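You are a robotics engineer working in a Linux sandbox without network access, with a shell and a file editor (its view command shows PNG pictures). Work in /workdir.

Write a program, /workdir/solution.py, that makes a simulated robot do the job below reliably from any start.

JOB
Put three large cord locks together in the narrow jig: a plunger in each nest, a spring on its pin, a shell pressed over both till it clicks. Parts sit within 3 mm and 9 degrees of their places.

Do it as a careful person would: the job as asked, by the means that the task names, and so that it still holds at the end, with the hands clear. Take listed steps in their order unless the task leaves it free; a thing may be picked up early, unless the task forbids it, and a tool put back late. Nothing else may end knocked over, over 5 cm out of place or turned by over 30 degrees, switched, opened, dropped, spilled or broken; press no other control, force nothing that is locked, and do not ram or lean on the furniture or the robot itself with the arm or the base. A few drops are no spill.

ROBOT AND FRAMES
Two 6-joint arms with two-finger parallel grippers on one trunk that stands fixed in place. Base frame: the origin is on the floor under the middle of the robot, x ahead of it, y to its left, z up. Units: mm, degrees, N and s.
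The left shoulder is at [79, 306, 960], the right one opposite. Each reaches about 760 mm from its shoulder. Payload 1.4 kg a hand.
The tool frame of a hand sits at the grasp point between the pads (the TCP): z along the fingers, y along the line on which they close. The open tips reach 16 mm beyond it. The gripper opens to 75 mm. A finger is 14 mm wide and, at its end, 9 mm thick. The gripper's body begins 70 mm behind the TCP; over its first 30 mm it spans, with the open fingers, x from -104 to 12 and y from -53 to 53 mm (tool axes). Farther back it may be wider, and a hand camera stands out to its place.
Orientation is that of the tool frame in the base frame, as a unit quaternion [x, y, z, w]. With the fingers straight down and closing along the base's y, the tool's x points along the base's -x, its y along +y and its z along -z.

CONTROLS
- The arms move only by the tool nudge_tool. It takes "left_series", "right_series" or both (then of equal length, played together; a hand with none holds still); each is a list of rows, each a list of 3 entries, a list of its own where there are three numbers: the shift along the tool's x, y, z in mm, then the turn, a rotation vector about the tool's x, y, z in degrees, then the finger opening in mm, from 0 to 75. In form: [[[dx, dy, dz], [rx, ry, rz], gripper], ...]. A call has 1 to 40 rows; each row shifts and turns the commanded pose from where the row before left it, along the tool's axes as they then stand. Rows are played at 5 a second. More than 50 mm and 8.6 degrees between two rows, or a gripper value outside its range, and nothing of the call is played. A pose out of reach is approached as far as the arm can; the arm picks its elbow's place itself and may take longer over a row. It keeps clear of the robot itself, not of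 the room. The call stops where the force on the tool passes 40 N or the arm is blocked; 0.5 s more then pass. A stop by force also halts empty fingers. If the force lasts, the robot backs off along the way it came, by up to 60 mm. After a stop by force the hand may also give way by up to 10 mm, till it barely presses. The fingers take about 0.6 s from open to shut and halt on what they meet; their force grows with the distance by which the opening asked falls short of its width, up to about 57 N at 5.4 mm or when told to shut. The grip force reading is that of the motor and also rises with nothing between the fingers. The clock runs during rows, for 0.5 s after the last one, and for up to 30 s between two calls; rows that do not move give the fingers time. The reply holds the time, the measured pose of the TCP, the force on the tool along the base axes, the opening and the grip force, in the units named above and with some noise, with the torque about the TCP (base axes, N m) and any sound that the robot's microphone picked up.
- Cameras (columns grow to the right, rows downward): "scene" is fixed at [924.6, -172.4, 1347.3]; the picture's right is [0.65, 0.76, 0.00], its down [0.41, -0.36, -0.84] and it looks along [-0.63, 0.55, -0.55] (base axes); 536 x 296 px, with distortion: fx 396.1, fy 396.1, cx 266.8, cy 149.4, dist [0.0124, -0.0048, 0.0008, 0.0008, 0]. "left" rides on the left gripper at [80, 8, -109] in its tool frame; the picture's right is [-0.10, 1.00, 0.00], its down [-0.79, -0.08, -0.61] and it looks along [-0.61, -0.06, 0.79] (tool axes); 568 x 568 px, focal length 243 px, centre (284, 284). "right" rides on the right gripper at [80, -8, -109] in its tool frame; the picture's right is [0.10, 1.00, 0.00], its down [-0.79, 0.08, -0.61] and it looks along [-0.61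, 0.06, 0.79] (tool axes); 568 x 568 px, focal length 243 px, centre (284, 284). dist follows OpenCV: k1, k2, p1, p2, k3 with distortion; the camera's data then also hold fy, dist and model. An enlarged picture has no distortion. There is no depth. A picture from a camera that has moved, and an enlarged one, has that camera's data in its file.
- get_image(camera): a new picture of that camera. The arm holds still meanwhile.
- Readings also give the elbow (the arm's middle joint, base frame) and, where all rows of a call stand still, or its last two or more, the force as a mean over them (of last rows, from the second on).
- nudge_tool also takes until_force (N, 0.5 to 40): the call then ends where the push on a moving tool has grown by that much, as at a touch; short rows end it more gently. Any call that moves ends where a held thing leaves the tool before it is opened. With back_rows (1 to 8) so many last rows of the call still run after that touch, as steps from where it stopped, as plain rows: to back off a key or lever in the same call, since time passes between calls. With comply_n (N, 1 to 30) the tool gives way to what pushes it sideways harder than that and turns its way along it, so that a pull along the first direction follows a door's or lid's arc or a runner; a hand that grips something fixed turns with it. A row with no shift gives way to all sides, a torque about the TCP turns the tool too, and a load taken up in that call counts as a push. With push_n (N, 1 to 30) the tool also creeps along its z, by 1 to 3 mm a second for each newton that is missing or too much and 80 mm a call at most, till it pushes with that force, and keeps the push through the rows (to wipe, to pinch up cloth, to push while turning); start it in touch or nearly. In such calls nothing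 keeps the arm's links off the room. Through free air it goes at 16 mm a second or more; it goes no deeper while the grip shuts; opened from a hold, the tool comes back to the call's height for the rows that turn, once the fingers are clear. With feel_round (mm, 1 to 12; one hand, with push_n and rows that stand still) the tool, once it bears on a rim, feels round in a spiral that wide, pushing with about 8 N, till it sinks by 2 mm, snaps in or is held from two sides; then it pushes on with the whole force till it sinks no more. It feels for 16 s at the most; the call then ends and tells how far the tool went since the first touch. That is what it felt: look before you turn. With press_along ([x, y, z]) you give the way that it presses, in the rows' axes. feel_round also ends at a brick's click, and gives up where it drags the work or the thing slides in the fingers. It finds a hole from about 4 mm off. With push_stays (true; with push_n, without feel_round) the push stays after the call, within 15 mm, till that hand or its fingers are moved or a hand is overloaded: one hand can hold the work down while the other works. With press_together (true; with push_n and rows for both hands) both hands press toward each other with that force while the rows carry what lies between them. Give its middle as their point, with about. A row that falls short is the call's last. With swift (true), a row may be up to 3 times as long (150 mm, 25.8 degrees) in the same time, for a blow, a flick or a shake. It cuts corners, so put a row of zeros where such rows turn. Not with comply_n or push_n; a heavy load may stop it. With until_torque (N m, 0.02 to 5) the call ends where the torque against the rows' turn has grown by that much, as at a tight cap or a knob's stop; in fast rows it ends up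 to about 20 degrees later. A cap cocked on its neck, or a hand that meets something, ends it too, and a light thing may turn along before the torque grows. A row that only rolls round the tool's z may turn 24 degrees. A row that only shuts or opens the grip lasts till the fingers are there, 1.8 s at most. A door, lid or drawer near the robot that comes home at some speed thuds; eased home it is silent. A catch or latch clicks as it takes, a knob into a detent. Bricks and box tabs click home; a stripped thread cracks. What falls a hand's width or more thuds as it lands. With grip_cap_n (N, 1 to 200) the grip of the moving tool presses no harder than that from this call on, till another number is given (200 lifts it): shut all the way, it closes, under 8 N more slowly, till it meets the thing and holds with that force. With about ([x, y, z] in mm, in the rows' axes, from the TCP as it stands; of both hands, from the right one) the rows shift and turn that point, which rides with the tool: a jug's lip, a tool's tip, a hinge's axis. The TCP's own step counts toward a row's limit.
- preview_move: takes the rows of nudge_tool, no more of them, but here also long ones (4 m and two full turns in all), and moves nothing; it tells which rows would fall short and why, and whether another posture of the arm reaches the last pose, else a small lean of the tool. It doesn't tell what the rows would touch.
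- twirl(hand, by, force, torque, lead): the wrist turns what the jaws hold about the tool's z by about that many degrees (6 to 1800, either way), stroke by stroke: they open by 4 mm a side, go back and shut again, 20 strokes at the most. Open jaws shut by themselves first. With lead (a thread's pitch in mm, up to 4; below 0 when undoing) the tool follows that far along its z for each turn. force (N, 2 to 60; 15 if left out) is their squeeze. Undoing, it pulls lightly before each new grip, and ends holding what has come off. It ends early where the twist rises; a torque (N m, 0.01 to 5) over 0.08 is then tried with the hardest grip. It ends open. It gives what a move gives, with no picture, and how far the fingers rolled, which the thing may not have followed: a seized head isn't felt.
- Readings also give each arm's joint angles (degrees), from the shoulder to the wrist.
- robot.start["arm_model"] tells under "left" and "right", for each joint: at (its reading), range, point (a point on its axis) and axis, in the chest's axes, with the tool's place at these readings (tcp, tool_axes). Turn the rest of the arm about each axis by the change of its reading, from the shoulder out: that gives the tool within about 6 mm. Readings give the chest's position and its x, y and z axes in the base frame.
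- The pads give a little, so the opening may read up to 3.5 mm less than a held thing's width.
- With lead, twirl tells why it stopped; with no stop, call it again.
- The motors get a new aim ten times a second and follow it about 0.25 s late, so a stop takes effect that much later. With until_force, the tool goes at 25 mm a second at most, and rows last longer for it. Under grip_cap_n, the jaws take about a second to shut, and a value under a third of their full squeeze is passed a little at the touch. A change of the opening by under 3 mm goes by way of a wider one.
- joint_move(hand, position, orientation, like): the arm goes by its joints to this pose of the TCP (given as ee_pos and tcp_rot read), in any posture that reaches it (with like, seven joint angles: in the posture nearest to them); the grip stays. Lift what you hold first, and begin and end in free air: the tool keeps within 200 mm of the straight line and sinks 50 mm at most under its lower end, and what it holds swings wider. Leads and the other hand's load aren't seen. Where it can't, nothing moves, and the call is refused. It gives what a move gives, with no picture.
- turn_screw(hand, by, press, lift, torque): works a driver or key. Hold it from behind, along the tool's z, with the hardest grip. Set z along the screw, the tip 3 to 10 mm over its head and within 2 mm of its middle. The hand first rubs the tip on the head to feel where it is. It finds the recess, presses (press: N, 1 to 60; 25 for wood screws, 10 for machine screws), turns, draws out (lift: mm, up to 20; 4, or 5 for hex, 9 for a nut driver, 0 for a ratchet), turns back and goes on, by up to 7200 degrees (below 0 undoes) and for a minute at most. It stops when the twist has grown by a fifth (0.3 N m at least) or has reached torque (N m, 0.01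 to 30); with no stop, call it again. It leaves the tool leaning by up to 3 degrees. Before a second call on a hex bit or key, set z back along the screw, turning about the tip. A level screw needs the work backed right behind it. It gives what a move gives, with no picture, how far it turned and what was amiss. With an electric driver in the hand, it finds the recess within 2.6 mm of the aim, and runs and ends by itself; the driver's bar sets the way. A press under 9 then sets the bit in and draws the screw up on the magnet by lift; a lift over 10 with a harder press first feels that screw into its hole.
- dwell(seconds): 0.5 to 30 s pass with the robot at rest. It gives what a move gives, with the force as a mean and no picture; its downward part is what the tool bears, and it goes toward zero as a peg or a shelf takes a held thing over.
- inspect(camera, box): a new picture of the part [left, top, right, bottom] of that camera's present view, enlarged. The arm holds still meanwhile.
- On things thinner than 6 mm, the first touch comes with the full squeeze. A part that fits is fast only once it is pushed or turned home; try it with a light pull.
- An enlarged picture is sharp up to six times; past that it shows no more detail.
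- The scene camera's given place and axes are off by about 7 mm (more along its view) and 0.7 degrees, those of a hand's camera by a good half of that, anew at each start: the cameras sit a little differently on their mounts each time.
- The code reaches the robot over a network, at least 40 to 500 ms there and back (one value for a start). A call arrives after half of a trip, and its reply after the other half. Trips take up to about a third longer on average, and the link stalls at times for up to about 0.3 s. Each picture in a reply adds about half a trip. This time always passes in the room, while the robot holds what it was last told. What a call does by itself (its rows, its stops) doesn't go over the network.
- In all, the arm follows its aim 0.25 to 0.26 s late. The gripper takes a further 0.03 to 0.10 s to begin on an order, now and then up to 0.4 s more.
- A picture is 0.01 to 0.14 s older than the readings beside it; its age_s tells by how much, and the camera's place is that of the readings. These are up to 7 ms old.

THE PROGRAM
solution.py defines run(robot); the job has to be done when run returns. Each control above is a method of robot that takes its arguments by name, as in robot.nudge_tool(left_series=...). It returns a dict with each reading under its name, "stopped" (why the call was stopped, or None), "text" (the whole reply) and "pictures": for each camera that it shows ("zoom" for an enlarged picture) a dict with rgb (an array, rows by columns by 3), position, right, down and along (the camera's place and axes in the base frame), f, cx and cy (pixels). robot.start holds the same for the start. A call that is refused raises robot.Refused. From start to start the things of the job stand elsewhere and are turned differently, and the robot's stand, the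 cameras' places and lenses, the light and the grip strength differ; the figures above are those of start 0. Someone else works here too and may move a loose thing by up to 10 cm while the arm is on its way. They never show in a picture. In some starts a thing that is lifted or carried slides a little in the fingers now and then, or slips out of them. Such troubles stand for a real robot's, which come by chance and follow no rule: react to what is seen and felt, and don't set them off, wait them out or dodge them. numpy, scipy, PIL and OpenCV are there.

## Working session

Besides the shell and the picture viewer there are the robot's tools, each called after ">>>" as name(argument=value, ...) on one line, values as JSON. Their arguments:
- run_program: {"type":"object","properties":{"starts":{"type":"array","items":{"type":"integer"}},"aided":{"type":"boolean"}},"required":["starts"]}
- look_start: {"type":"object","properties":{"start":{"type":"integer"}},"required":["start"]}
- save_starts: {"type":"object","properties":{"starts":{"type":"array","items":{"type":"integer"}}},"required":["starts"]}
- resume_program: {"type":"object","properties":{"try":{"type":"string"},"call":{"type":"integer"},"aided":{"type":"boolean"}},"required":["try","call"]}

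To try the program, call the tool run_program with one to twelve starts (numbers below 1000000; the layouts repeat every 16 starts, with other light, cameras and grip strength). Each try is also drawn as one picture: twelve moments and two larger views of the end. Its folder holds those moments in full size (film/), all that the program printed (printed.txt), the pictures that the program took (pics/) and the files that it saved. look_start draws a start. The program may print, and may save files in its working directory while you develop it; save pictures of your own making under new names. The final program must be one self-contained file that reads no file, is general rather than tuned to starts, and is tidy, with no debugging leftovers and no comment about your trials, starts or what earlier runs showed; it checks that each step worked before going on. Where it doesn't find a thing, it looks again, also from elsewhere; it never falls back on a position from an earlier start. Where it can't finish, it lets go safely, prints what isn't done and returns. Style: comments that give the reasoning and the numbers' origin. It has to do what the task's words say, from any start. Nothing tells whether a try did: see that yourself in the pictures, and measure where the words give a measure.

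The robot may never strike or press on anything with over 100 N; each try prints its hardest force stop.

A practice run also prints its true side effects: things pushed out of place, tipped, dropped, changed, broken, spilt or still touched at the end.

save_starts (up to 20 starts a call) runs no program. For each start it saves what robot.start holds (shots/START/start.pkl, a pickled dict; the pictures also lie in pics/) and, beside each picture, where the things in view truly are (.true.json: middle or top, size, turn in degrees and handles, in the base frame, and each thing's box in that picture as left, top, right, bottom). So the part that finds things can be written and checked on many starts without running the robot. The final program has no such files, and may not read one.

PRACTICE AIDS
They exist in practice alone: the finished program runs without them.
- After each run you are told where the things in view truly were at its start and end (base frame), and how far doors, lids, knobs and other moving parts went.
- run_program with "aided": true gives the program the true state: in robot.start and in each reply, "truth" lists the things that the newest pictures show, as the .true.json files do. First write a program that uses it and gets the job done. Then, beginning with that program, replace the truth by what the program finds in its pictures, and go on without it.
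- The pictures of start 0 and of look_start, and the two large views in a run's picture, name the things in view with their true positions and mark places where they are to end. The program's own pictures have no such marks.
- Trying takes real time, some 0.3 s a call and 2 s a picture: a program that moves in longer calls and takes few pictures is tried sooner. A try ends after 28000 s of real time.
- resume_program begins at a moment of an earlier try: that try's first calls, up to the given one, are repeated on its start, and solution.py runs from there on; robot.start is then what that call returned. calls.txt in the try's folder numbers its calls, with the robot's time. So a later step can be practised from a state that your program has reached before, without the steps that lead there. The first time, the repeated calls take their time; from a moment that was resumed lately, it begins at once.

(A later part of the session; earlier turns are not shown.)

```bash
cd /workdir/dev; cat p91_bench.py
```

```text
# ----------------------------------------------------------------------------
# The robot's picture of its work place. All poses are reckoned from the jig's.
# ----------------------------------------------------------------------------
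NESTS = range(3)


def miss(goal, actual, point=(0, 0, 0)):
    """How far a point (mm) and the turn (degrees) are off, in the goal's axes."""
    D = inv(goal) @ actual
    return np.r_[apply(D, point) - point, rotvec(D[:3, :3]) / DEG]


class Bench:
    def __init__(self, robot):
        self.arms = [Arm(robot, hand) for hand in ('left', 'right')]
        self.scene = Camera(robot, 'scene', Node(View(robot.start['pictures']['scene']).read))
        self.furniture = [Node(np.eye(4), block(*b)) for b in (CROSS_BAR, MAST)]
        self.blockers = self.furniture + [n for arm in self.arms for n in (arm.body, arm.limbs)]
        for camera in (self.scene, *(arm.camera for arm in self.arms)):
            camera.blockers = camera.whole.blockers = self.blockers
        self.jig = self.board = self.leaflet = None
        self.parts = []
        self.ghosts = []                      # parts that a closer look did not bear out
        self.unsure = set()                   # nests whose content is in doubt
        self.served = set()                   # the kinds and nests for which a part has been brought
        self.stale = True                     # something loose may lie elsewhere by now

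    def survey(self):
        """Set up the cameras and find the jig, the board and the leaflet."""
        for arm in self.arms:
            arm.calibrate()
            self.turn_aside(arm)
        if not any(self.find_jig(view, span) for view, span in self.overviews()):
            raise Mishap('the jig was not found')
        self.anchor()
        # The leaflet stands somewhere behind the jig, facing it.
        self.leaflet = Node(self.jig.T @ shift(0, 190, 0), LEAFLET)
        found = [Node(self.jig.T, block(*SIDEBOARD)), Node(self.jig.T @ NEXT_LEAFLET, LEAFLET), self.leaflet]
        self.furniture += found
        self.blockers += found
        slide_fit(self.scene.look(), self.leaflet, 90, 24, self.things)
        self.leaflet.reset(self.leaflet.T, None)

    @staticmethod
    def turn_aside(arm, share=1.0):
        """Swing the drawn-in arm outward, or a share of that way: this is safe before the room is known."""
        arm.follow(joint_line(arm.chain, arm.q, PARKED[arm.hand] * [share, 1, 1, 1, 1, 1], 35))

    def overviews(self):
        """Wide pictures, one after the other, each with how many mm a place in it may be off."""
        yield self.scene.look(), 30
        for arm in self.arms:
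            self.turn_aside(arm, -0.2)
            view = arm.look()
            self.turn_aside(arm)
            yield view, 90

    def find_jig(self, overview, span):
        """The brown board stands out best. The jig is about 138 mm behind it."""
        green, brown, _ = colours(overview.rgb)
        for guess in slab_guesses(overview, brown, green, TABLE + BOARD_TOP, (110, 64), 3):
            view, found = self.scene.look(guess[:3, 3] + TABLE * Z, 140 + span), []
            for turn in HALF_TURN:
                board = Node(shift(0, 0, TABLE) @ guess @ pose(turn), BOARD)
                support = slide_fit(view, board, span, 8)
                jig = Node(board.T @ shift(0, 138, 0), JIG_PLAIN)
                found.append((support + slide_fit(view, jig, 1.5 * span, 10, [board]), board, jig))
            support, board, jig = max(found, key=lambda f: f[0])
            if support > 1.3:
                self.board, self.jig = board, jig
                return True
        return False

    def anchor(self):
        """Settle the scene camera, the jig and the board together; from then on they are given."""
        cam, jig, board = self.scene.node, self.jig, self.board
        cam.reset(cam.local, spread(8, 0.8))
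        jig.shape = JIG
        views = [self.scene.look(T[:3, 3], 70) for T in (jig.T, board.T)]
        pairs = [(v, b) for v in views for b in (board, jig)]
        fit(pairs, blurs=(4, 3, 2, 1))
        jig.reset(jig.local, None)
        fit(pairs, blurs=(2, 1))
        for node in (cam, board):
            node.reset(node.local, None)

    def track(self):
        """Follow the board and the leaflet: they stand loose, so they may be moved or pushed."""
        whole, close = self.scene.look(), self.scene.look(self.board.T[:3, 3], 130)
        for view, thing, span, usual in ((whole, self.leaflet, 125, 0.55), (whole, self.board, 125, 0.55),
                                         (close, self.board, 6, 1.0)):
            probe, T = Probe(view, thing, self.things, 4, 4.0), thing.T
            if probe.n > 0.3 * probe.whole and probe.support() < usual:
                if slide_fit(view, thing, span, span / 4, self.things) > max(probe.support() + 0.1, 0.7):
                    self.stale |= norm(gap(thing.T, T)[:3]) > 6
                    T = thing.T
                thing.reset(T, None)

    # --- What is where ------------------------------------------------------
    @property
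    def things(self):
        return [self.jig, self.board, *self.parts]

    def loose(self, kind):
        return [p for p in self.parts if p.kind is kind and p.nest is None]

    def seated(self, kind, nest):
        return next((p for p in self.parts if p.kind is kind and p.nest == nest), None)

    def seat(self, kind, nest):
        """Where a part belongs: the spring and the shell go by the plunger, which has a little play."""
        plunger = None if kind is PLUNGER else self.seated(PLUNGER, nest)
        if plunger:
            return plunger.T @ shift(0, 0, kind.seat - PLUNGER.seat)
        return self.jig.T @ shift((nest - 1) * NEST_PITCH, 0, kind.seat)

    def nests_near(self, point, margin):
        x, y, _ = apply(inv(self.jig.T), point)
        return {n for n in NESTS if max(abs(x - (n - 1) * NEST_PITCH) - MOUTH[0], abs(y) - MOUTH[1]) < margin}

    def levels(self, point, margin, lying=False):
        """The heights of the surfaces that lie within a margin of being under a point."""
        # No part can lie in a holder or a nest, but their narrow walls look like a lying spring.
        if lying and (self.nests_near(point, 4)
                      or any(outside(prism(self.board.T, *h[:2], (0, 99)), point) < 1 for h in BOARD_HOLDERS)):
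            return []
        found, covered = [], False
        for thing, half, top in ((self.board, (110, 64), BOARD_TOP), (self.jig, (105, 26), NEST_FLOOR)):
            beyond = (np.abs(apply(inv(thing.T), point)[:2]) - half).max()
            found += [TABLE + top] * bool(beyond < margin)
            covered |= beyond < -margin
        return found + [TABLE] * (not covered)

    def allowed(self, points):
        """Where on the table a part of this job may lie."""
        return ((outside(prism(self.jig.T, *WORK, (0, 99)), points) < 0)
                & (outside(leaflet_prism(self.leaflet.T, 8), points * [1, 1, 0] + TABLE * Z) > 0))

    def space(self, without=(), nest=None, extra=()):
        """The obstacles. Fingertips may come as close to the parts in `nest` as to the jig."""
        J, B = self.jig.T, self.board.T
        parts = [p for p in self.parts if p not in without and p.parent is None] + list(extra)
        floors = [prism(J, *MAT, (0, 0)), prism(B, (-110, 110), (-64, 64), (0, BOARD_TOP)),
                  prism(J, (-105, 105), (-26, 26), (0, NEST_FLOOR)), prism(J, (-128, 128), (-12, 12), (0, 6))]
        floors += [prism(J @ shift((n - 1) * NEST_PITCH, 0, 0), *np.outer(NEST_HALF, (-1, 1)), (0, NEST_RIM))
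                   for n in NESTS]
        floors += [prism_round(p) for p in parts if nest is not None and p.nest == nest]
        others = [prism_round(p) for p in parts if nest is None or p.nest != nest]
        others += [prism(B, *holder) for holder in BOARD_HOLDERS]
        # What was not measured closely gets a margin.
        others += [leaflet_prism(self.leaflet.T, 12), leaflet_prism(J @ NEXT_LEAFLET, 12), prism(J, *SIDEBOARD, 15),
                   prism(J, *NEXT_PLACE, 5), prism(np.eye(4), *CROSS_BAR, 10)]
        return Space(floors, others)

    def spots(self, step, inset):
        return apply(self.jig.T, grid(*[np.arange(low + inset, high - inset, step) for low, high in WORK], [1.0]))

    def free_spots(self):
        """A dozen places on the mat, well apart, where a part can be set down in the scene camera's sight."""
        spots = self.spots(15, 50)
        room = self.space().gaps(spots)[:, 1:].min(1)
        seen = self.scene.whole.inside(self.scene.whole.project(spots), 12) & ~hidden(
            spots, self.scene.node.T[:3, 3], [self.jig, self.board, *self.furniture])
        merit = np.minimum(room, 90) - 30 * ~seen - 0.05 * np.linalg.norm(spots - self.jig.T[:3, 3], axis=1)
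        spots, merit = spots[room > 33], merit[room > 33]
        return [spots[k] - Z for k in peaks(spots, merit, 70, 12)]

    # --- Getting about ------------------------------------------------------
    def park(self, but=None):
        for arm in self.arms:
            if arm is not but and np.abs(arm.q - PARKED[arm.hand]).max() > 5 * DEG:
                self.drive(arm, PARKED[arm.hand])

    def travel(self, arm, q):
        """Go to joint readings, with the other arm out of the way."""
        self.park(but=arm)
        self.drive(arm, q)

    def drive(self, arm, q):
        # A part may stand anywhere unseen: on the board it is 37 mm high.
        space = Space([], [*self.space().planes, prism(self.jig.T, *MAT, (0, 33))])
        run_up = RUN_UP * np.sign(q[0] - arm.q[0])
        path = route(arm, q - run_up, space, next((p for p in self.parts if p.parent is arm.tool), None))
        if path is None:
            raise Mishap(f'no clear way was found for the {arm.hand} arm')
        arm.follow([*path, q - run_up, q - run_up / 2, q])
        if norm(gap(arm.chain.forward(q), arm.read)[:3]) > 20:
            raise Mishap(f'the {arm.hand} arm did not get there')

    def vantage(self, target, arms, merit):
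        """Bring a hand's camera to where it looks down on a point past its fingers. merit(eye) rates a place."""
        options, space = [], self.space()
        for arm in arms:
            toward = heading(arm.chain.points[0] - target)
            views = grid([230, 290, 370, 470, 580], [28, 40, 52], [-70, -45, -20, 0, 20, 45, 70])
            tools = []
            for far, slant, side in views:
                R = rot(Z * (toward + side * DEG)) @ rot(Y * slant * DEG)
                tool = R @ rot(X * np.pi) @ rot(Y * 12 * DEG)
                tools.append(pose(tool, target + far * R[:, 2] - tool @ arm.given_mount[:3, 3]))
            q, room = arm.chain.inverse(np.array(tools))
            clear = np.minimum(space.hand(np.array(tools), hand_balls(60), 40).min(0), space.links(arm.chain, q))
            for k in np.nonzero((room > 6 * DEG) & (q[:, 2] > 40 * DEG) & (clear > 35))[0]:
                eye = apply(tools[k], arm.given_mount[:3, 3])
                # A place that this arm has looked from before has less to add.
                used = sum(np.abs(q[k] - before).max() < 8 * DEG for before in arm.lookouts)
                options.append((merit(eye) - views[k] @ [1 / 300, 0, 0] - abs(views[k, 2]) / 400 - 0.3 * used
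                                - 0.2 * (not arm.error.places), arm, q[k]))
        if not options:
            raise Mishap('no place was found to look from')
        _, arm, q = max(options, key=lambda o: o[0])
        arm.lookouts.append(q)
        self.travel(arm, q)
        self.fix(arm)
        return arm

    def fix(self, arm):
        """Find the hand's true pose from a whole picture of the jig and the board."""
        # Before the first fix the readings may be 6 degrees off, later under 2.
        wide_deg, tries = (2, 1) if arm.error.places else (7, 3)
        support = register(arm.look(), arm.tool, [self.jig, self.board], wide_deg, self.parts, tries)
        arm.sync()
        return support

    def locate(self, arm, views, seek, bodies=(), others=None):
        """Fit a hand by the jig and the board in its own view and by its fingers in the scene camera's.

        Then fit the bodies in both. Returns the support for each view and body.
        """
        own, scene = views
        sights = [(own, self.jig, seek), (own, self.board, seek), (scene, arm.body, 1.5 * seek)]
        sights += [(view, body, seek) for body in bodies for view in (scene, own)]
        seen = dict(zip((s[:2] for s in sights), observe(sights, others or self.things)))
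        arm.cross_checked = seen[scene, arm.body] and (seen[own, self.jig] or seen[own, self.board])
        return seen

    def introduce(self, arm):
        """An arm does no fine work before its readings have been checked against the jig."""
        for x in (0, 80, -80):
            if not arm.error.places:
                self.vantage(apply(self.jig.T, [x, -70, 0]), [arm], lambda eye: 0.0)
        if not arm.error.places:
            raise Mishap(f'the {arm.hand} hand did not find the jig')

    # --- Taking stock -------------------------------------------------------
    def complete(self):
        return all(sum(p.kind is kind and p.doubt < 5 for p in self.parts) >= len(NESTS) for kind in KINDS)

    def note(self, view, sure):
        """Forget the loose parts that a view shows to be gone, and add those that are new in it.

        The list `sure` gathers the parts that need no second check.
        """
        for part in [p for p in self.parts if p not in sure and (p.nest is None or p.kind is not SPRING)]:
            trial, near = Part(part.kind, part.T, spread(1, 2)), view.frozen().crop(part.T[:3, 3], 30)
            others = [t for t in self.things if t is not part]
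            fit([(near, trial)], others, (3, 2, 1), 3.0)
            share = judge(near, trial, others)[0]
            if share is not None and share > 0.8:
                sure.append(part)
            elif share is not None and share < 0.55:
                if part.nest is None:
                    self.parts.remove(part)
                elif not self.seated(SHELL, part.nest) or part.kind is SHELL:
                    self.unsure.add(part.nest)
        for part in find_parts(view, self.allowed, self.levels, self.parts, [self.jig, self.board]):
            part.doubt += 3 * sum(g.kind is part.kind and norm(g.T[:3, 3] - part.T[:3, 3]) < 6 for g in self.ghosts)
            nests = self.nests_near(part.T[:3, 3], 2)
            self.unsure |= nests
            self.parts += [] if nests else [part]
            sure += [part] if part.doubt < 1.2 else []
        for kind in KINDS:
            ranked = sorted((p for p in self.parts if p.kind is kind), key=lambda p: p.doubt)
            self.parts = [p for p in self.parts if p not in ranked[len(NESTS):] or p.doubt < 1.5]

    def review(self, looks):
        """Find the loose parts with the scene camera and then, while some are missing, with the hands."""
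        self.park()
        self.track()
        spots = self.spots(10, 0)
        spots = spots[self.allowed(spots)]
        spots[:, 2] = [self.levels(s, 0)[0] + 4 for s in spots]

        def shown(view):
            return view.inside(view.project(spots)) & ~view.blocked(spots, self.things)

        seen, sure = shown(self.scene.whole), [p for p in self.parts if p.parent is not None]
        self.note(self.scene.scan(np.r_[spots[seen], spots[seen] + 30 * Z], 3.0), sure)
        self.stale = False
        # A spring is easily missed against the jig and the board, and most parts lie near them.
        nearness = np.exp(-(np.linalg.norm(spots - apply(self.jig.T, [0, -60, 0]), axis=1) / 220) ** 2)
        chance = nearness * np.where(seen, 0.04 + 0.2 * (self.space().gaps(spots)[:, 1:3].min(1) < 20), 1)
        close = np.linalg.norm(spots[:, None] - spots[None, ::3], axis=2) < 100
        for _ in range(looks):
            if self.complete() or self.unsure:
                return
            k = (chance @ close).argmax()
            near = close[:, k]
            arm = self.vantage(spots[::3][k], self.arms, lambda eye: 3 * np.average(
                ~hidden(spots[near], eye, [*self.things, self.leaflet]), weights=chance[near]))
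            if arm.error.places:
                whole = arm.camera.whole
                view = arm.camera.scan(spots[near & whole.inside(whole.project(spots))], 3.2)
                self.note(view, sure)
                chance[shown(view)] *= 0.15
                chance[near] *= 0.4
            self.introduce(arm)

    def examine(self, nest, arm=None):
        """See what a nest holds, and whether that sits right: from where an arm is, or from a good place."""
        middle = self.jig.T @ [(nest - 1) * NEST_PITCH, 0, SPRING.seat, 1]
        middle, before = middle[:3], {kind: self.seated(kind, nest) for kind in KINDS}
        others = [t for t in self.things if t not in before.values()]
        placed = arm is None
        if placed:
            # Heights show best from low down and across the jig.
            arm = self.vantage(middle, self.arms, lambda eye: abs(unit(eye - middle) @ self.jig.T[:3, 1])
                               - 3 * hidden(middle[None], eye, [*others, self.leaflet])[0])
        own, _ = views = arm.look(middle, 45), self.scene.look(middle, 40)
        if not self.locate(arm, views, 2)[own, self.jig]:
            raise Mishap(f'nest {nest + 1} was not seen clearly')
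        found = []
        for kind in (SHELL, PLUNGER):
            seat = self.jig.T @ shift((nest - 1) * NEST_PITCH, 0, kind.seat)
            share, T = seek_in_plane(views, kind, shift(0, 0, 4) @ seat, seat, 8, 24, others)
            if share > 0.66:
                found.append(Part(kind, T, spread(1, 2)))
                self.locate(arm, views, 0, found, others)
                off = miss(seat, found[0].T)
                found[0].clicked = bool(before[kind] and before[kind].clicked)
                # Till it has clicked, the spring holds the shell 1.5 mm higher.
                found[0].home = off[2] < (0.75 if kind is SHELL and not found[0].clicked else 1.4) and norm(off[3:]) < 6
                break
        if found and found[0].kind is SHELL:
            # It hides the other two, which were checked as it came down.
            found += [before[k] for k in (PLUNGER, SPRING) if before[k]]
        elif found and found[0].home and (SPRING, nest) in self.served:
            shows = spring_shows(own, found[0], others)
            if shows is None and not placed:
                return self.examine(nest)
            if shows or shows is None and before[SPRING]:
                found.append(Part(SPRING, found[0].T @ shift(0, 0, SPRING.seat - PLUNGER.seat), None))
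                found[1].home = True
        for part in found:
            part.nest = nest
        self.parts = others[2:] + found
        self.unsure.discard(nest)
        self.stale |= any(part and not self.seated(kind, nest) for kind, part in before.items())
```

```bash
cd /workdir/dev; cat p8_find.py p7_space.py
```

```text
# ----------------------------------------------------------------------------
# Finding the board and the jig.
# ----------------------------------------------------------------------------
def slab_guesses(view, inner, outer, z, half, count):
    """Poses on the table of a rectangle, z high, that has the colour `inner` with `outer` round it."""
    cell, reach = 5.0, 130
    steps = np.arange(-reach, reach + 1) * cell
    guesses, scores = [], []
    size = (2 * np.round(np.array(half) / cell) + 1).astype(int)
    for yaw in np.arange(0, 180, 4) * DEG:
        # Squares round the middle of the arms' common reach, along the rectangle's own axes.
        points = apply(pose(rot(Z * yaw), [450, 0, z]), grid(steps, steps, [0.0])).reshape(len(steps), -1, 3)
        uv = view.project(points)
        a, b = (view.sample(m, uv) * view.inside(uv) for m in (inner, outer))
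        within, around = ([cv2.boxFilter(m, -1, tuple(int(n) for n in s[::-1]), normalize=False) for m in (a, b)]
                          for s in (size, size + 6))
        rim = np.prod(size + 6) - np.prod(size)
        score = within[0] / np.prod(size) + (0.5 * (around[1] - within[1]) - (around[0] - within[0])) / rim
        for i, j in zip(*np.nonzero((score == cv2.dilate(score, np.ones((9, 9)))) & (score > 0.3))):
            guesses.append([*points[i, j, :2], yaw / DEG * 2])
            scores.append(score[i, j])
    if not guesses:
        return []
    guesses = np.array(guesses)
    return [pose(rot(Z * guesses[k, 2] / 2 * DEG), [*guesses[k, :2], 0])
            for k in peaks(guesses, np.array(scores), 30, count)]


def slide_fit(view, body, span, span_deg, others=()):
    """Search round a body's pose on its level with the camera held still, then fit it. Returns its support."""
    view, start, cov = view.frozen(), body.T, spread([20, 20, 0.01], [0.01, 0.01, 10])
    # Over more than about 35 mm the body's looks change too much for one search.
    count, results = int(span / 36) + 1, [(0.0, start)]
    for x, y in grid(*[(2 * np.arange(count) + 1 - count) * span / count] * 2):
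        body.reset(shift(x, y, 0) @ start, cov)
        probe, first, reach = Probe(view, body, others, 2, 3.0), body.T, 1.15 * span / count
        if probe.n < max(0.25 * probe.whole, 20):
            continue
        centre = first[:3, 3]
        step = max(1.5 / view.scale(centre), reach / 12)
        moves = grid(*[np.arange(-reach, reach + 0.1, step)] * 2, np.linspace(-span_deg, span_deg, 13) * DEG)
        R = Rotation.from_rotvec(moves[:, 2:] * Z).as_matrix().transpose(0, 2, 1)
        pick = np.linspace(0, probe.n - 1, 120).astype(int)
        scores = view.match((probe.points[pick] - centre) @ R + centre + (moves * [1, 1, 0])[:, None],
                            probe.directions[pick] @ R, max(1, round(0.7 * step * view.scale(centre))))
        for k in peaks(moves * [1, 1, 100], scores, 2.5 * step, 3):
            body.reset(nudged(first, np.r_[moves[k, :2], 0, 0, 0, moves[k, 2]]), cov)
            results.append((mean_support(fit([(view, body)], others, (2.5, 1.5, 1), 4.0)), body.T))
    support, T = max(results, key=lambda r: r[0])
    body.reset(T, cov)
    return support


# ----------------------------------------------------------------------------
# Finding the parts.
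# ----------------------------------------------------------------------------
class Part(Node):
    def __init__(self, kind, T, cov, parent=None):
        super().__init__(T, kind.shape, cov, parent)
        self.kind = kind
        self.nest = None                      # its number, once the part is in one
        self.home = False                     # it sits there as it should
        self.clicked = False
        self.doubt = 0.0                      # a cost that lets other parts go first

    def turned(self, by):
        """A copy, turned about its own axes."""
        part = copy.copy(self)
        part.local, part.prior = self.local @ pose(rot(by)), self.prior @ pose(rot(by))
        return part


def lying_spread(kind, R, mm, deg):
    """How a resting part may differ from a guess: only an upright shell can rock, in its own plane."""
    cov = spread([mm, mm, 0.3], [0.5, 0.5, 0.01 if kind is SPRING and abs(R[2, 2]) > 0.5 else deg])
    if kind is SHELL and abs(R[2, 1]) < 0.5:
        cov[3:, 3:] += np.outer(R[:, 1], R[:, 1]) * (6 * DEG) ** 2
    return cov


def coverage(view, part, mask, others):
    """The mean of a mask over the part's visible bulk, and in a band round its outline."""
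    points = apply(part.T, part.shape.corners[:, None] * np.array([0.45, 0.8])[:, None]).reshape(-1, 3)
    points = points[view.inside(view.project(points)) & ~view.blocked(points, others, part)]
    if len(points) < 12:
        return 0.0, 0.0
    hull = cv2.convexHull(view.project(apply(part.T, part.shape.corners)).astype(np.float32))[:, 0]
    band = hull + unit(hull - hull.mean(0)) * 3 * view.scale(part.T[:3, 3])
    return tuple(float(view.sample(mask, p[None]).mean()) for p in (view.project(points), band))


def judge(view, part, others):
    """How well a view bears a part out: as a share, and as mm of edge seen beyond what chance gives.

    The share is None if the view shows too little of the part.
    """
    probe = part.shape.probe(view, part, others, 4, 3.0)
    if probe.n < max(0.3 * probe.whole, 10) or not view.inside(view.project(apply(part.T, part.shape.corners))).all():
        return None, 0.0
    scale = view.scale(part.T[:3, 3])
    if part.kind is SPRING:
        inside, around = coverage(view, part, probe.view.tone[..., 0] / 100, others)
        share = probe.support() * np.clip((inside - around) / 0.45, 0, 1)
    else:
        share = probe.support(max(1.0, 0.17 * scale))
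    return share, (share - 0.55) * probe.n * max(3.0 / scale, 0.25)


def guess_poses(view, spot, kind):
    """Slide a kind's outline round a spot in all its resting poses: the best (score, turn, pixel)."""
    eye, pixel = view.cam.T[:3, 3], view.project(spot)
    reach = max(0.8 * kind.half.max(), 9) * view.scale(spot)
    step = max(reach / 13, 1.5)
    shifts, guesses = grid(*[np.arange(-reach, reach, step)] * 2), []
    for rest, span in kind.rests:
        yaws, scores, middles = np.arange(0, span, 12 * DEG), [], []
        for yaw in yaws:
            T = pose(rot(Z * yaw) @ rest, spot)
            points, directions, _ = kind.shape.samples(apply(inv(T), eye), kind.half.max() / 6)
            points = apply(T, points)
            uv = view.project(points)
            across = unit(view.project(points + directions @ T[:3, :3].T) - uv)[:, ::-1] * [1, -1]
            seen = view.wires(T) if kind is SPRING else view
            score = seen.agreement(uv + shifts[:, None], across, max(round(0.7 * step), 1))
            scores.append(score.max())
            middles.append(pixel + shifts[score.argmax()])
        guesses += [(scores[k], rot(Z * yaws[k]) @ rest, middles[k])
                    for k in peaks(yaws[:, None], np.array(scores), 30 * DEG, 4 if span > 4 else 2)]
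    return [g for g in guesses if g[0] > 0.65 * max(g[0] for g in guesses)]


def identify(views, spot, kinds, levels, others, hint=None):
    """The part of these kinds that best explains the views round a spot, or None. The first view leads.

    levels(point, margin, lying) gives the heights of the surfaces that a part may rest on near a point.
    `hint` is the part that was last known to be there.
    """
    view, best, most = views[0], None, -5.0
    blurs = np.array([1.2, 0.7, 0.4]) * np.clip(view.scale(spot), 2.5, 4)
    guesses = [(kind, *guess) for kind in kinds for guess in guess_poses(view, spot, kind)]
    guesses = [g for g in guesses if g[1] > 0.5 * max(g[1] for g in guesses)]
    if hint:
        plumb = hint.T[:3, np.abs(hint.T[2, :3]).argmax()]
        guesses.append((hint.kind, 1, swing(plumb, Z * np.sign(plumb[2])) @ hint.T[:3, :3], view.project(spot)))
    for kind, _, R, middle in guesses:
        for level in levels(spot, 18):
            T = pose(R, view.on_level(middle, level + kind.height(R)))
            if level not in levels(T[:3, 3], 3, R[2, 2] < 0.5):
                continue
            part = Part(kind, T, lying_spread(kind, R, 3, 10))
            pairs = [(v, part) for v in views]
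            restore = remember(n for n in free_nodes(pairs) if n is not part)
            fit(pairs, others, blurs, 3.0)
            # A shell's outline is the same either way up: only its mouth and its slits tell.
            for trial in [part, part.turned(Y * np.pi)] if kind is SHELL else [part]:
                shares, lengths = zip(*(judge(v, trial, others) for v in views))
                # Most parts stand upright: it takes 6 mm more of edge to believe otherwise.
                evidence = sum(lengths) - 6 * (trial.T[2, 2] < 0.5)
                if (shares[0] or 0) > 0.66 and evidence > most:
                    best, most, trial.doubt = trial, evidence, 12 * max(0.9 - shares[0], 0)
            restore()
    return best


def borrows(part, other, view):
    """Whether a part overlaps another or is mostly behind it: then it may only have borrowed that one's edges."""
    bulk = apply(part.T, np.concatenate([part.shape.corners * share for share in (0.1, 0.4, 0.7)]))
    return outside(prism_round(other), bulk).min() < 0 or hidden(
        apply(part.T, part.shape.corners), view.cam.T[:3, 3], [other], 1.0).mean() > 0.5


def find_parts(view, allowed, levels, known, furniture):
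    """The parts in a view beside the known ones. allowed(points) tells where on the table they may be."""
    view, found = view.frozen(), []
    scale = view.scale(view.on_level(view.size / 2, TABLE))
    white = cv2.morphologyEx(view.white, cv2.MORPH_OPEN, round_kernel(2 * scale))
    wiry = view.ripple(round_kernel(0.9 * scale)) * (1 - cv2.dilate(white, round_kernel(1.5 * scale)))
    for mask, size, kinds in ((white, 4, (PLUNGER, SHELL)), (wiry, 2, (SPRING,))):
        mask = cv2.GaussianBlur(mask, (0, 0), size * scale)
        pixels = np.argwhere(mask[::3, ::3] > 0.3)[:, ::-1] * 3
        spots = view.on_level(pixels, TABLE + 1)
        keep = allowed(spots)
        keep[keep] = ~view.blocked(spots[keep])
        pixels = pixels[keep]

        def unexplained(part):
            hull = cv2.convexHull(view.project(apply(part.T, part.shape.corners)).astype(np.float32))
            return np.array([cv2.pointPolygonTest(hull, p, True) < -2.5 * scale for p in pixels.tolist()], bool)

        for part in (*known, *found):
            pixels = pixels[unexplained(part)]
        for _ in range(30):
            if not len(pixels):
                break
            pixel = pixels[mask[pixels[:, 1], pixels[:, 0]].argmax()]
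            spot, others = view.on_level(pixel, TABLE + 12), [*furniture, *known, *found]
            part = identify([view.crop(spot, 38)], spot, kinds, levels, others)
            pixels = pixels[np.linalg.norm(pixels - pixel, axis=1) > 3.5 * size * scale]
            if (part and allowed(part.T[None, :3, 3])[0] and not any(borrows(part, p, view) for p in (*known, *found))
                    and (part.kind is SPRING or coverage(view, part, view.white, others)[0] > 0.13)):
                found.append(part)
                pixels = pixels[unexplained(part)]
    return found


def seek_in_plane(views, kind, T, frame, span, span_deg, others):
    """Find a part that may have slid and turned from T in the x-z plane of a frame, as between the pads.

    Returns the share of it that the views bear out, and its pose.
    """
    views, axes = [v.frozen() for v in views], np.kron(np.eye(2), frame[:3, :3])
    cov = axes @ spread([2, 0.5, 2], [2, 6, 2]) @ axes.T
    steps = np.linspace(-span, span, 2 * int(span) + 1)
    moves, turns = grid(steps, [0.0], steps) @ frame[:3, :3].T, np.arange(-span_deg, span_deg + 1, 6.0)
    scores = np.zeros((len(turns), len(moves)))
    for row, turn in zip(scores, turns):
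        trial = Part(kind, screw(frame[:3, 1], T[:3, 3], turn * DEG) @ T, cov)
        for probe in (kind.shape.probe(v, trial, others, 2, 6.0) for v in views):
            if probe.n >= 10:
                row += probe.view.match(probe.points + moves[:, None], probe.directions,
                                        max(round(0.5 * probe.view.scale(T[:3, 3])), 1))
    guesses = np.c_[np.repeat(turns, len(moves)), np.tile(moves, (len(turns), 1))]
    best, most = (0.0, T), -np.inf
    for turn, *move in guesses[peaks(guesses, scores.ravel(), np.array([10, 2.5, 2.5, 2.5]), 5)]:
        trial = Part(kind, shift(move) @ screw(frame[:3, 1], T[:3, 3], turn * DEG) @ T, cov)
        fit([(v, trial) for v in views], others, (4, 2, 1), 4.0)
        shares, lengths = zip(*(judge(v, trial, others) for v in views))
        if sum(lengths) > most:
            best, most = (next((s for s in shares if s is not None), 0.0), trial.T), sum(lengths)
    return best


def spring_shows(view, plunger, others):
    """Whether a spring stands on a plunger's pin; None if the view cannot tell.

    An empty notch looks much like wires, so only the spring's top counts. That stands clear of
    the notch in a view from 38 degrees off the plumb line or more.
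    """
    side = np.cross(plunger.T[:3, 2], unit(plunger.T[:3, 3] - view.cam.T[:3, 3]))
    axis = apply(plunger.T, np.linspace(PIN_TIP + 2.5, NOTCH_FLOOR + 2 * SPRING_HALF[2] - 0.5, 9)[:, None] * Z)
    if view.blocked(axis, others).mean() > 0.3 or norm(side) < np.sin(38 * DEG):
        return None
    points = axis + np.array([-1.5, 0, 1.5, -7, -6, 6, 7])[:, None, None] * unit(side)
    wires = view.sample(view.wires(plunger.T).tone[..., 0], view.project(points)).mean(1) / 100
    return bool(wires[:3].mean() - wires[3:].mean() > 0.3)

# ----------------------------------------------------------------------------
# Keeping clear of things.
# ----------------------------------------------------------------------------
def prism(T, x, y, z, pad=0.0):
    """The planes of a box that is carried down to the floor: what clears it may rise straight up."""
    planes = [[1, 0, 0, -x[1]], [-1, 0, 0, x[0]], [0, 1, 0, -y[1]], [0, -1, 0, y[0]], [0, 0, 1, -z[1]]]
    return (np.array(planes) - [0, 0, 0, pad]) @ inv(T)


def prism_round(node, pad=0.0):
    """The upright prism that holds a node's shape, turned like its flattest axis."""
    axes = node.T[:3, :3].T
    frame = pose(rot(Z * heading(axes[np.abs(axes[:, 2]).argmin()])), node.T[:3, 3])
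    corners = apply(inv(frame) @ node.T, node.shape.corners)
    return prism(frame, *np.c_[corners.min(0), corners.max(0)], pad)


def outside(planes, points):
    return (np.asarray(points) @ planes[:, :3].T + planes[:, 3]).max(-1)


def leaflet_prism(T, pad):
    planes = [[1, 0, 0, -210], [-1, 0, 0, -210], [0, -0.867, 0.498, -83.7], [0, 0.988, 0.155, -95.3], [0, 0, 1, -265]]
    return (np.array(planes) - [0, 0, 0, pad]) @ inv(T)


def cluster(points, radii):
    """Balls, with the middle and the radius of one that holds them all."""
    points = np.asarray(points, float)
    middle = (points.min(0) + points.max(0)) / 2
    return points, np.broadcast_to(radii, len(points)), middle, (np.linalg.norm(points - middle, axis=1) + radii).max()


# What a finger touches is stouter than it looks: felt on a table's edge, it widens in steps from a rounded end.
# Rows: the tool's z at a step, then the least and greatest x behind it and the outer face's distance from the pad.
FINGER_BULK = np.array([(-47, -91, 12, 26), (-30, -80, 7.5, 25), (-11.5, -51, 7.5, 17), (5.5, -32, 7, 10.5),
                        (14, -7, 7, 9.5), (17.4, -4.2, 4.2, 9)])


@functools.cache
def hand_balls(width, play=0.0):
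    """The hand as clusters of balls, fingertips first, as each finger opens by `play` from a width.

    The eyes guide only the fingertips, so farther back the radii grow by what 1.5 degrees would make.
    The last cluster is the wrist.
    """
    groups = []
    for stations in ((17.4, 14, 10, 5.5), (0, -6, -11.5, -20), (-30, -38), (-47, -54)):
        points = []
        for z in stations:
            _, back, front, outer = FINGER_BULK[np.searchsorted(FINGER_BULK[:, 0], z)]
            # Far from the tips there is more room to spare, so the balls may lie farther apart.
            apart = 5.5 if z > 0 else 8 if z > -25 else 13
            sides = width / 2 + np.linspace(0, outer + play, int((outer + play) / apart) + 2)
            points.append(grid(np.linspace(back, front, int((front - back) / apart) + 1 + (z > 5.5)),
                               np.r_[sides, -sides], [z]))
        groups.append(np.concatenate(points))
    for x in ((-104, -90, -75), (-60, -46, -32), (-17, -3, 12)):
        groups.append(np.r_[grid(x, np.linspace(-53, 53, 9), [-62]), grid(x[::2], [-53, 0, 53], [-100])])
    # The camera's underside was felt on the table, at leans from 55 to 72 degrees.
    camera = np.array([(x, y, z, r) for y in (-9, 9) for x, z, r in (
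        (79, -129, 22), (85, -113, 10), (92, -118, 10), (96, -126, 10), (72, -111, 14), (55, -112, 15), (30, -115, 15))])
    return [cluster(p, 0.026 * np.maximum(np.hypot(p[:, 0], p[:, 2] - FINGER_TIP) - 8, 0)) for p in groups] + [
        cluster(camera[:, :3], camera[:, 3]), cluster([[-44, 0, z] for z in (-120, -150, -180)], 46)]


class Space:
    """The room's obstacles as convex prisms. Floors are those that fingertips may come close to."""

    def __init__(self, floors, others):
        self.floors, self.planes = len(floors), np.array([*floors, *others])

    def gaps(self, points):
        """(..., 3) -> (..., obstacle): distance from each, a little low near its edges."""
        return functools.reduce(np.maximum, (points @ p[:, :3].T + p[:, 3] for p in self.planes.transpose(1, 0, 2)))

    def hand(self, tools, clusters, enough=8.0):
        """For tool poses (n, 4, 4): how far the fingertips stay off the floors, and all else off all.

        Distances beyond `enough` are given as that.
        """
        least = np.full((2, len(tools)), float(enough))
        for k, (points, radii, middle, reach) in enumerate(clusters):
            i, j = np.nonzero(self.gaps(tools[:, :3, :3] @ middle + tools[:, :3, 3]) < reach + enough)
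            planes = self.planes[j] @ tools[i]
            gaps = functools.reduce(np.maximum, (p[:, :3] @ points.T + p[:, 3:] for p in planes.transpose(1, 0, 2)))
            np.minimum.at(least, (((j >= self.floors) | (k > 0)).astype(int), i), (gaps - radii).min(1))
        return least

    def links(self, chain, q):
        """How far the forearm and the wrist stay off all, for joint angles (n, 6)."""
        _, elbow, fore, wrist = np.moveaxis(chain.skeleton(q), 1, 0)
        return self.gaps(np.array([elbow, (elbow + fore) / 2, (elbow + 3 * fore) / 4, fore, wrist])).min((0, 2)) - 55


# Out of the way of the other arm and of the scene camera: drawn in, raised and turned outward.
PARKED = {'left': np.array([-50, -10, 95, 78, 90, 0]) * DEG, 'right': np.array([-50, -10, 95, 78, 90, 0]) * DEG}


def joint_line(chain, a, b, pace):
    """Joint angles evenly from a to b, so that the tool goes about `pace` mm a row."""
    far = norm(chain.forward(a)[:3, 3] - chain.forward(b)[:3, 3])
    count = int(max(far / pace, np.abs(b - a).max() / (0.2 * pace * DEG))) + 1
    return a + (b - a) * np.linspace(0, 1, count + 1)[1:, None]


def route(arm, goal, space, load=None, pace=30.0):
    """Joint readings that take the arm to the readings `goal`: up, across and down, as low as is safe."""
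    chain = arm.chain
    balls = hand_balls(round(max(arm.width, arm.opening)))
    if load is not None:
        balls = balls + [cluster(apply(load.local, box(*load.kind.half)), 1.0)]

    def raised(q, z):
        T = chain.forward(q)
        rise = max(z - T[2, 3], 0)
        steps = np.linspace(0, rise, int(rise / (0.6 * pace)) + 2)
        path, room = chain.inverse(np.array([shift(0, 0, s) @ T for s in steps]))
        return path[:max(int(np.cumprod(room > 2 * DEG).sum()), 1)]

    def clearance(path):
        tools = np.array([nudged(chain.forward(q), arm.offset) for q in path])
        return min(space.hand(tools, balls, 15).min(), space.links(chain, path).min())

    best = None
    for z in TABLE + np.array([45, 60, 80, 105, 140, 190, 250]):
        up, down = raised(arm.q, z), raised(goal, z)[::-1]
        drawn_in = [np.r_[q[0], PARKED[arm.hand][1:]] for q in (up[-1], down[0])]
        for stops in [[]] + ([drawn_in[:1], drawn_in[1:], drawn_in] if z > TABLE + 100 else []):
            corners = [up[-1], *stops, down[0]]
            room = min(clearance(np.r_[[a], joint_line(chain, a, b, 10)]) for a, b in zip(corners, corners[1:]))
            # Corners are cut by a few mm on the move, so the arm rests for a row at each.
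            across = [q for a, b in zip(corners, corners[1:]) for q in (a, *joint_line(chain, a, b, pace))]
            path = [*up[1:], *across, *down]
            if room >= 12:
                return path
            if best is None or room > best[0]:
                best = room, path
    return best[1] if best[0] > 3 else None
```

```bash
cd /workdir/dev; cat x_exp.py; cat v4.py; cat snap.py; cat t36.py
```

```text
def _wrap(owner, name, before=None, after=None):
    g = owner if isinstance(owner, dict) else None
    f = g[name] if g else getattr(owner, name)
    def w(*a, **k):
        ctx = before(*a, **k) if before else None
        t0 = _time.process_time(); r = f(*a, **k)
        if after: after(r, ctx, _time.process_time() - t0, *a, **k)
        return r
    if g: g[name] = w
    else: setattr(owner, name, w)
_J = [None]; _M = {}
def _nm(b):
    B = _J[0].bench
    return b.kind.name[:2] if isinstance(b, Part) else 'jig' if b is B.jig else 'brd' if b is B.board else 'fng'
def _jig(T):
    return apply(inv(_J[0].bench.jig.T), T[:3, 3]).round(1)
def _part(p):
    return f'{p.kind.name} {_jig(p.T)} up {p.T[2, :3].round(1)} doubt {p.doubt:.1f} nest {p.nest} home {p.home}'
def _obs(r, ctx, t, sights, others=(), **k):
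    bodies = list(dict.fromkeys(b for _, b, _ in sights)); views = list(dict.fromkeys(v for v, _, _ in sights))
    arm = _J[0].arm
    print('    obs', _R[0].n, ' '.join(_nm(b) + ('o' if v.size[1] > 400 else 's') + ('-' if x is None else f'{x * 100:.0f}') for (v, b, _), x in zip(sights, r)),
          *[f'| {_nm(b)} {showgap(b.local, b.prior)}' for b in bodies if isinstance(b, Part) and (norm(gap(b.local, b.prior)[:3]) > 0.8 or norm(gap(b.local, b.prior)[3:]) > 2 * DEG)],
          *[f'| tool {showgap(a.tool.T, a.tool.prior)}' for a in _J[0].bench.arms if norm(gap(a.tool.T, a.tool.prior)[:3]) > 1.5])
    if arm is not None and arm.mount.cov is not None and len(views) > 1 and any(not isinstance(b, Part) for b in bodies):
        los = unit(FINGER_TIP * Z - arm.mount.local[:3, 3]); _M.setdefault(arm, arm.mount.prior[:3, 3]); _logf[0].seek(_logf[0].tell() - 1)
        print(f' m{(arm.mount.local[:3, 3] - _M[arm]) @ los:.1f}{(arm.mount.local[:3, :3] @ arm.camera.node.local[:3, 3]) @ los:+.1f}')
    shot(_R[0].n, sorted(views, key=lambda v: -v.size[1]), bodies)
_wrap(globals(), 'observe', after=_obs)
_wrap(globals(), 'seek_in_plane', after=lambda r, c, t, views, kind, T, frame, *a: print('    seek', kind.name, round(r[0], 2), miss(pose(frame[:3, :3], T[:3, 3]), r[1] @ inv(T) @ pose(frame[:3, :3], T[:3, 3])).round(1), f'cpu {t:.1f}'))
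def _spr(r, c, t, view, plunger, others):
    side = unit(np.cross(plunger.T[:3, 2], plunger.T[:3, 3] - view.cam.T[:3, 3])); axis = apply(plunger.T, np.linspace(15.45, 19.64, 9)[:, None] * Z)
    w = view.sample(view.wires(plunger.T).tone[..., 0], view.project(axis + np.array([-1.5, 0, 1.5, -7, -6, 6, 7])[:, None, None] * side)).mean(1) / 100
    print('    spring?', r, w.round(2))
_wrap(globals(), 'spring_shows', after=_spr)
_wrap(globals(), 'best_order', after=lambda r, c, t, b: print('order', [k.name[:2] + str(n) for k, n in r], f'cpu {t:.0f}'))
_wrap(Bench, 'fix', after=lambda r, c, t, s, arm: print('   fix', _R[0].n, arm.hand, round(r, 2)))
_wrap(Bench, 'survey', after=lambda r, c, t, s: print('survey', _R[0].n, s.jig.T[:3, 3].round(), 'board', _jig(s.board.T), 'leaflet', _jig(s.leaflet.T), f'cpu {t:.0f}'))
_wrap(Bench, 'track', lambda s: (s.board.T, s.leaflet.T), lambda r, c, t, s: [print('   MOVED', n, showgap(b.T, T)) for n, b, T in zip(('board', 'leaflet'), (s.board, s.leaflet), c) if not np.allclose(b.T, T)])
def _note(r, old, t, s, view, sure):
    print('  note', _R[0].n, f'cpu {t:.0f}', 'unsure', s.unsure)
    for p in old:
        if p not in s.parts: print('   gone', _part(p))
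    for p in s.parts:
        if p not in old: print('   found', _part(p))
    cv2.imwrite(f'n{_R[0].n:04d}.jpg', draw(view, s.things)[..., ::-1])
_wrap(Bench, 'note', lambda s, v, sure: list(s.parts), _note)
_wrap(Bench, 'review', lambda s, n: print(f'review t={_R[0].t:.0f}'))
_wrap(Bench, 'examine', after=lambda r, c, t, s, nest, arm=None: print('  examine', _R[0].n, nest, [(p.kind.name, p.home, p.clicked, str(miss(s.jig.T @ shift((nest - 1) * NEST_PITCH, 0, p.kind.seat), p.T)[:3].round(1))) for p in s.parts if p.nest == nest]))
def _gr(g, c, t, s, parts, grudge):
    if g is None: return print('  NO GRASP', s.last.min())
    T = g.part.T @ g.grip
    print(f'  grasp {g.arm.hand} cost {g.cost:.1f} (seat {s.last.min():.1f}) {_jig(g.part.T)} axis {g.axis.round(1)} tilt {np.arccos(-T[2, 2]) / DEG:.0f} rough {g.rough} stroke {g.stroke} cpu {t:.0f}')
_wrap(Planner, 'grasp', after=_gr)
_wrap(Planner, 'target', after=lambda r, c, t, s, arm, part, sc: print(f'  target t={_R[0].t:.0f} final {r[1]} {_jig(r[0])} up {r[0][2, :3].round(1)} tilt {np.arccos(-(r[0] @ inv(part.local))[2, 2]) / DEG:.0f} cpu {t:.0f}'))
_wrap(Job, 'fetch', lambda s, kind, nest: print(f'FETCH {kind.name} {nest} t={_R[0].t:.0f} call {_R[0].n}'))
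_wrap(Job, 'confirm', after=lambda r, c, t, s, part: print('  confirm', _R[0].n, _part(r), 'moved', gap(r.T, part.T)[:3].round(1)))
_wrap(Job, 'put_away', lambda s: print('  PUT AWAY'))
_wrap(Arm, 'grip', after=lambda r, c, t, s, o: print('   grip', _R[0].n, round(o, 1), s.width, s.sounds[-1] if s.sounds[-1] != 'None' else ''))
_wrap(Arm, 'bear_down', after=lambda r, c, t, s, a, b: print('   bear', _R[0].n, b, s.force, s.sounds[-1]))
_wrap(Arm, 'slide', after=lambda r, c, t, s, d, p=0: print('   slide', _R[0].n, d.round(1), s.force, s.sounds[-1]))
_ap = Job.approach
def _approach(s, goal, point, axes, stages, leeway, look):
    arm, key = s.arm, stages[:3][-1][0]
    def lk(stage):
        look(stage); h = stages[stage][0]; A = arm.raked(goal(key), point, h - key) if h > key else goal(h); F = pose(axes(), apply(A, point))
        print(f'   at {h:.1f} miss', miss(F, arm.tool.T @ inv(A) @ F).round(1), f'side {arm.aside(A, point):.1f} F{arm.force[2]:.0f} n{_N[0]}', arm.sounds[-1] if arm.sounds[-1] != 'None' else ''); _N[0] = 0
    _N[0] = 0
    r = _ap(s, goal, point, axes, stages, leeway, lk)
    if not r: print('   BLOCKED')
    return r
Job.approach = _approach
_N = [0]
_wrap(Arm, 'follow', lambda *a, **k: _N.__setitem__(0, _N[0] + 1))
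def begin(robot, old=None):
    _R[0] = Rec(robot, old); _J[0] = Job(_R[0]); return _J[0]
from snap import *
prev=None
for f in snaps('watch','028_start20'):
    n=int(f.split('/')[-1][:4])
    if not 545<n<650: continue
    job,(bodies,*sh),k=snap(f)
    if not job.held: continue
    h=job.held; frozen=h.local
    if len(bodies)==1 and not (sh and sh[0]): continue
    job.hold=None
    if prev is not None: h.reset(*prev)
    else: h.reset(h.local,spread([1,.2,1],[1,3,1]))
    try: job.watch(bodies,*sh)
    except Exception as e: print(tag(f),e); continue
    prev=h.local,h.cov
    ends=lambda T:apply(T,[[0,0,-8.4],[0,0,8.4]]).round(1).tolist()
    print(tag(f),'frozen',ends(frozen),'free',ends(h.local),np.sqrt(np.diag(h.cov))[:3].round(2),flush=True)
from env import *
import time
_recs={}
def calls(run):
    if run not in _recs:
        _recs.clear(); _recs[run]=loadrec(run)
    return _recs[run]
class Fake:
    """Gives the recorded replies from call n on, whatever is asked."""
    def __init__(s,run,n): s.start,s.L=calls(run); s.n=n
    def __getattr__(s,name):
        def call(**k):
            nm,ko,r=s.L[s.n]; s.n+=1
            assert ko.get('camera')==k.get('camera'),(s.n,name,k,nm,ko.get('camera'))
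            return r
        return call
def _vs(s,d):
    s.__dict__.update(d); s.fields,s.redrawn={},{}
    if 'tone' not in dir(View):
        tone=np.sqrt(s.rgb.astype(np.float32)*255+800); s.tone,s.grey=cv2.GaussianBlur(tone,(0,0),0.7),cv2.GaussianBlur(tone.mean(2),(0,0),0.45)
def snap(f,robot=True):
    run=f.split('/')[-2]; n=int(f.split('/')[-1][:4]); R=Fake(run,n) if robot else None
    class U(pickle.Unpickler):
        def find_class(s,m,name): return globals()[name] if m=='sol' else super().find_class(m,name)
        def persistent_load(s,p): return R if p=='ROBOT' else eval(p,globals())
    View.__setstate__=_vs
    try: job,a,k=U(open(f,'rb')).load()
    finally: del View.__setstate__
    for arm in job.bench.arms:
        if not hasattr(arm,'idle'): arm.idle=np.zeros(6,bool)
    return job,a,k
def snaps(what,runs='*'): return sorted(f for r in runs.split() for f in glob.glob(f'/workdir/data/{r}*/*_{what}.pkl'))
def tag(f): return f.split('/')[-2].replace('_start','_')+':'+f.split('/')[-1][:4].lstrip('0')
from env import *
import time,os
BN=pickle.load(open('bench.pkl','rb')); TR=pickle.load(open('truth.pkl','rb'))
WORLDS=pickle.load(open('worlds.pkl','rb'))
class Fake:
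    def __init__(s,st): s.start=st
def world(k):
    st,Jt=WORLDS[k]; b=BN[k]; job=Job(Fake(st)); B=job.bench; C=shift(float(os.environ.get('FAR',0))*unit((Jt[:3,3]-[60,0,0])*[1,1,0])); J=C@Jt; D=J@inv(b['jig']); b={n:D@b[n] for n in ('cam','board','leaflet')}
    B.scene.node.reset(b['cam'],None); B.jig=Node(J,JIG); B.board=Node(b['board'],BOARD); B.leaflet=Node(b['leaflet'],LEAFLET)
    f=[Node(J,block(*SIDEBOARD)),Node(J@NEXT_LEAFLET,LEAFLET),B.leaflet]; B.blockers+=f; B.furniture+=f
    for a in B.arms: a.sync(a.chain.forward(PARKED[a.hand]))
    for t in TR[k]:
        kind=[x for x in KINDS if x.name in t['name']][0]; Rz=rot(Z*t['yaw']*DEG); c=np.array(t['centre'])
        rest=np.eye(3) if t['tilt']<20 else rot(Y*np.pi/2) if kind is PLUNGER and c[2]>754 else rot(X*np.pi/2)
        if t['tilt']>20 and kind is SPRING: Rz=rot(Z*(t['yaw']+90)*DEG)
        c[2]=(749 if t['foot_top_z'][0]>745 else 740)+kind.height(rest); B.parts.append(Part(kind,C@pose(Rz@rest,c),spread(1,1)))
    return job
def tilt(T): return np.arccos(-T[2,2])/DEG
def play(job):
    B=job.bench; t0=time.time(); order=best_order(B); print(''.join(k.name[1]+str(n) for k,n in order),f'[{time.time()-t0:.0f}s]',end=' ')
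    for kind,nest in order:
        for _ in range(5):
            t0=time.time(); P=Planner(B,kind,nest); parts=B.loose(kind); bl=P.blocker() if P.last.min()>3*REGRASP else None
            if bl: parts=[bl]; P=Planner(B,bl.kind,nest,parts); print('BLOCKER',bl.kind.name,end=' ')
            g=P.grasp(parts,job.grudge)
            if g and g.stroke is not None:
                p=g.part; Ti=inv(B.jig.T); tool=p.T@g.grip; print('SHOVE',g.arm.hand,f'c{g.cost:.0f} tilt {tilt(tool):.0f}','tip',(Ti[:3,:3]@(apply(tool,16*Z)-p.T[:3,3])).round(1),'stroke',(Ti[:3,:3]@g.stroke).round(),f'[{time.time()-t0:.0f}s]',end=' | '); p.reset(shift(g.stroke*0.4)@p.T,spread(1,1)); continue
            if g is None:
                print('NO PLAN',kind.name,nest,'last',P.last.min().round(1),end=' | '); p=B.loose(kind)[0]; p.reset(B.seat(kind,nest),None); p.nest=nest; break
            p,arm=g.part,g.arm; tool=p.T@g.grip; hold=inv(g.grip)
            if g.rough:
                across=hold[:3,:3]@g.axis; hold=pose(swing(across,Y*np.sign(across[1]))@hold[:3,:3],hold[:3,3]*[1,0,1])
            p.parent=arm.tool; p.reset(hold,None); arm.width=g.width
            try: T,final=P.target(arm,p,0 if p.kind is kind else np.inf)
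            except Mishap as e: print('NO TARGET',end=' | '); T,final=B.seat(kind,nest),True
            print(f'{kind.name[:2]}{nest}{"" if final else "*"}{"R" if g.rough else ""}:{arm.hand[0]}{"xyz"[np.abs(g.axis).argmax()]} {tilt(tool):.0f}/{tilt(T@inv(hold)):.0f} c{g.cost:.0f}'+(f' [{time.time()-t0:.0f}s]' if time.time()-t0>5 else ''),end=' | ')
            p.parent=None; p.reset(T,spread(1,1))
            if final: p.nest=nest; break
        else: print('LOOP',end=' | ')
    print(flush=True)
if __name__=='__main__':
  for k in map(int,sys.argv[1:]):
    print(k,end=': '); play(world(k))
```

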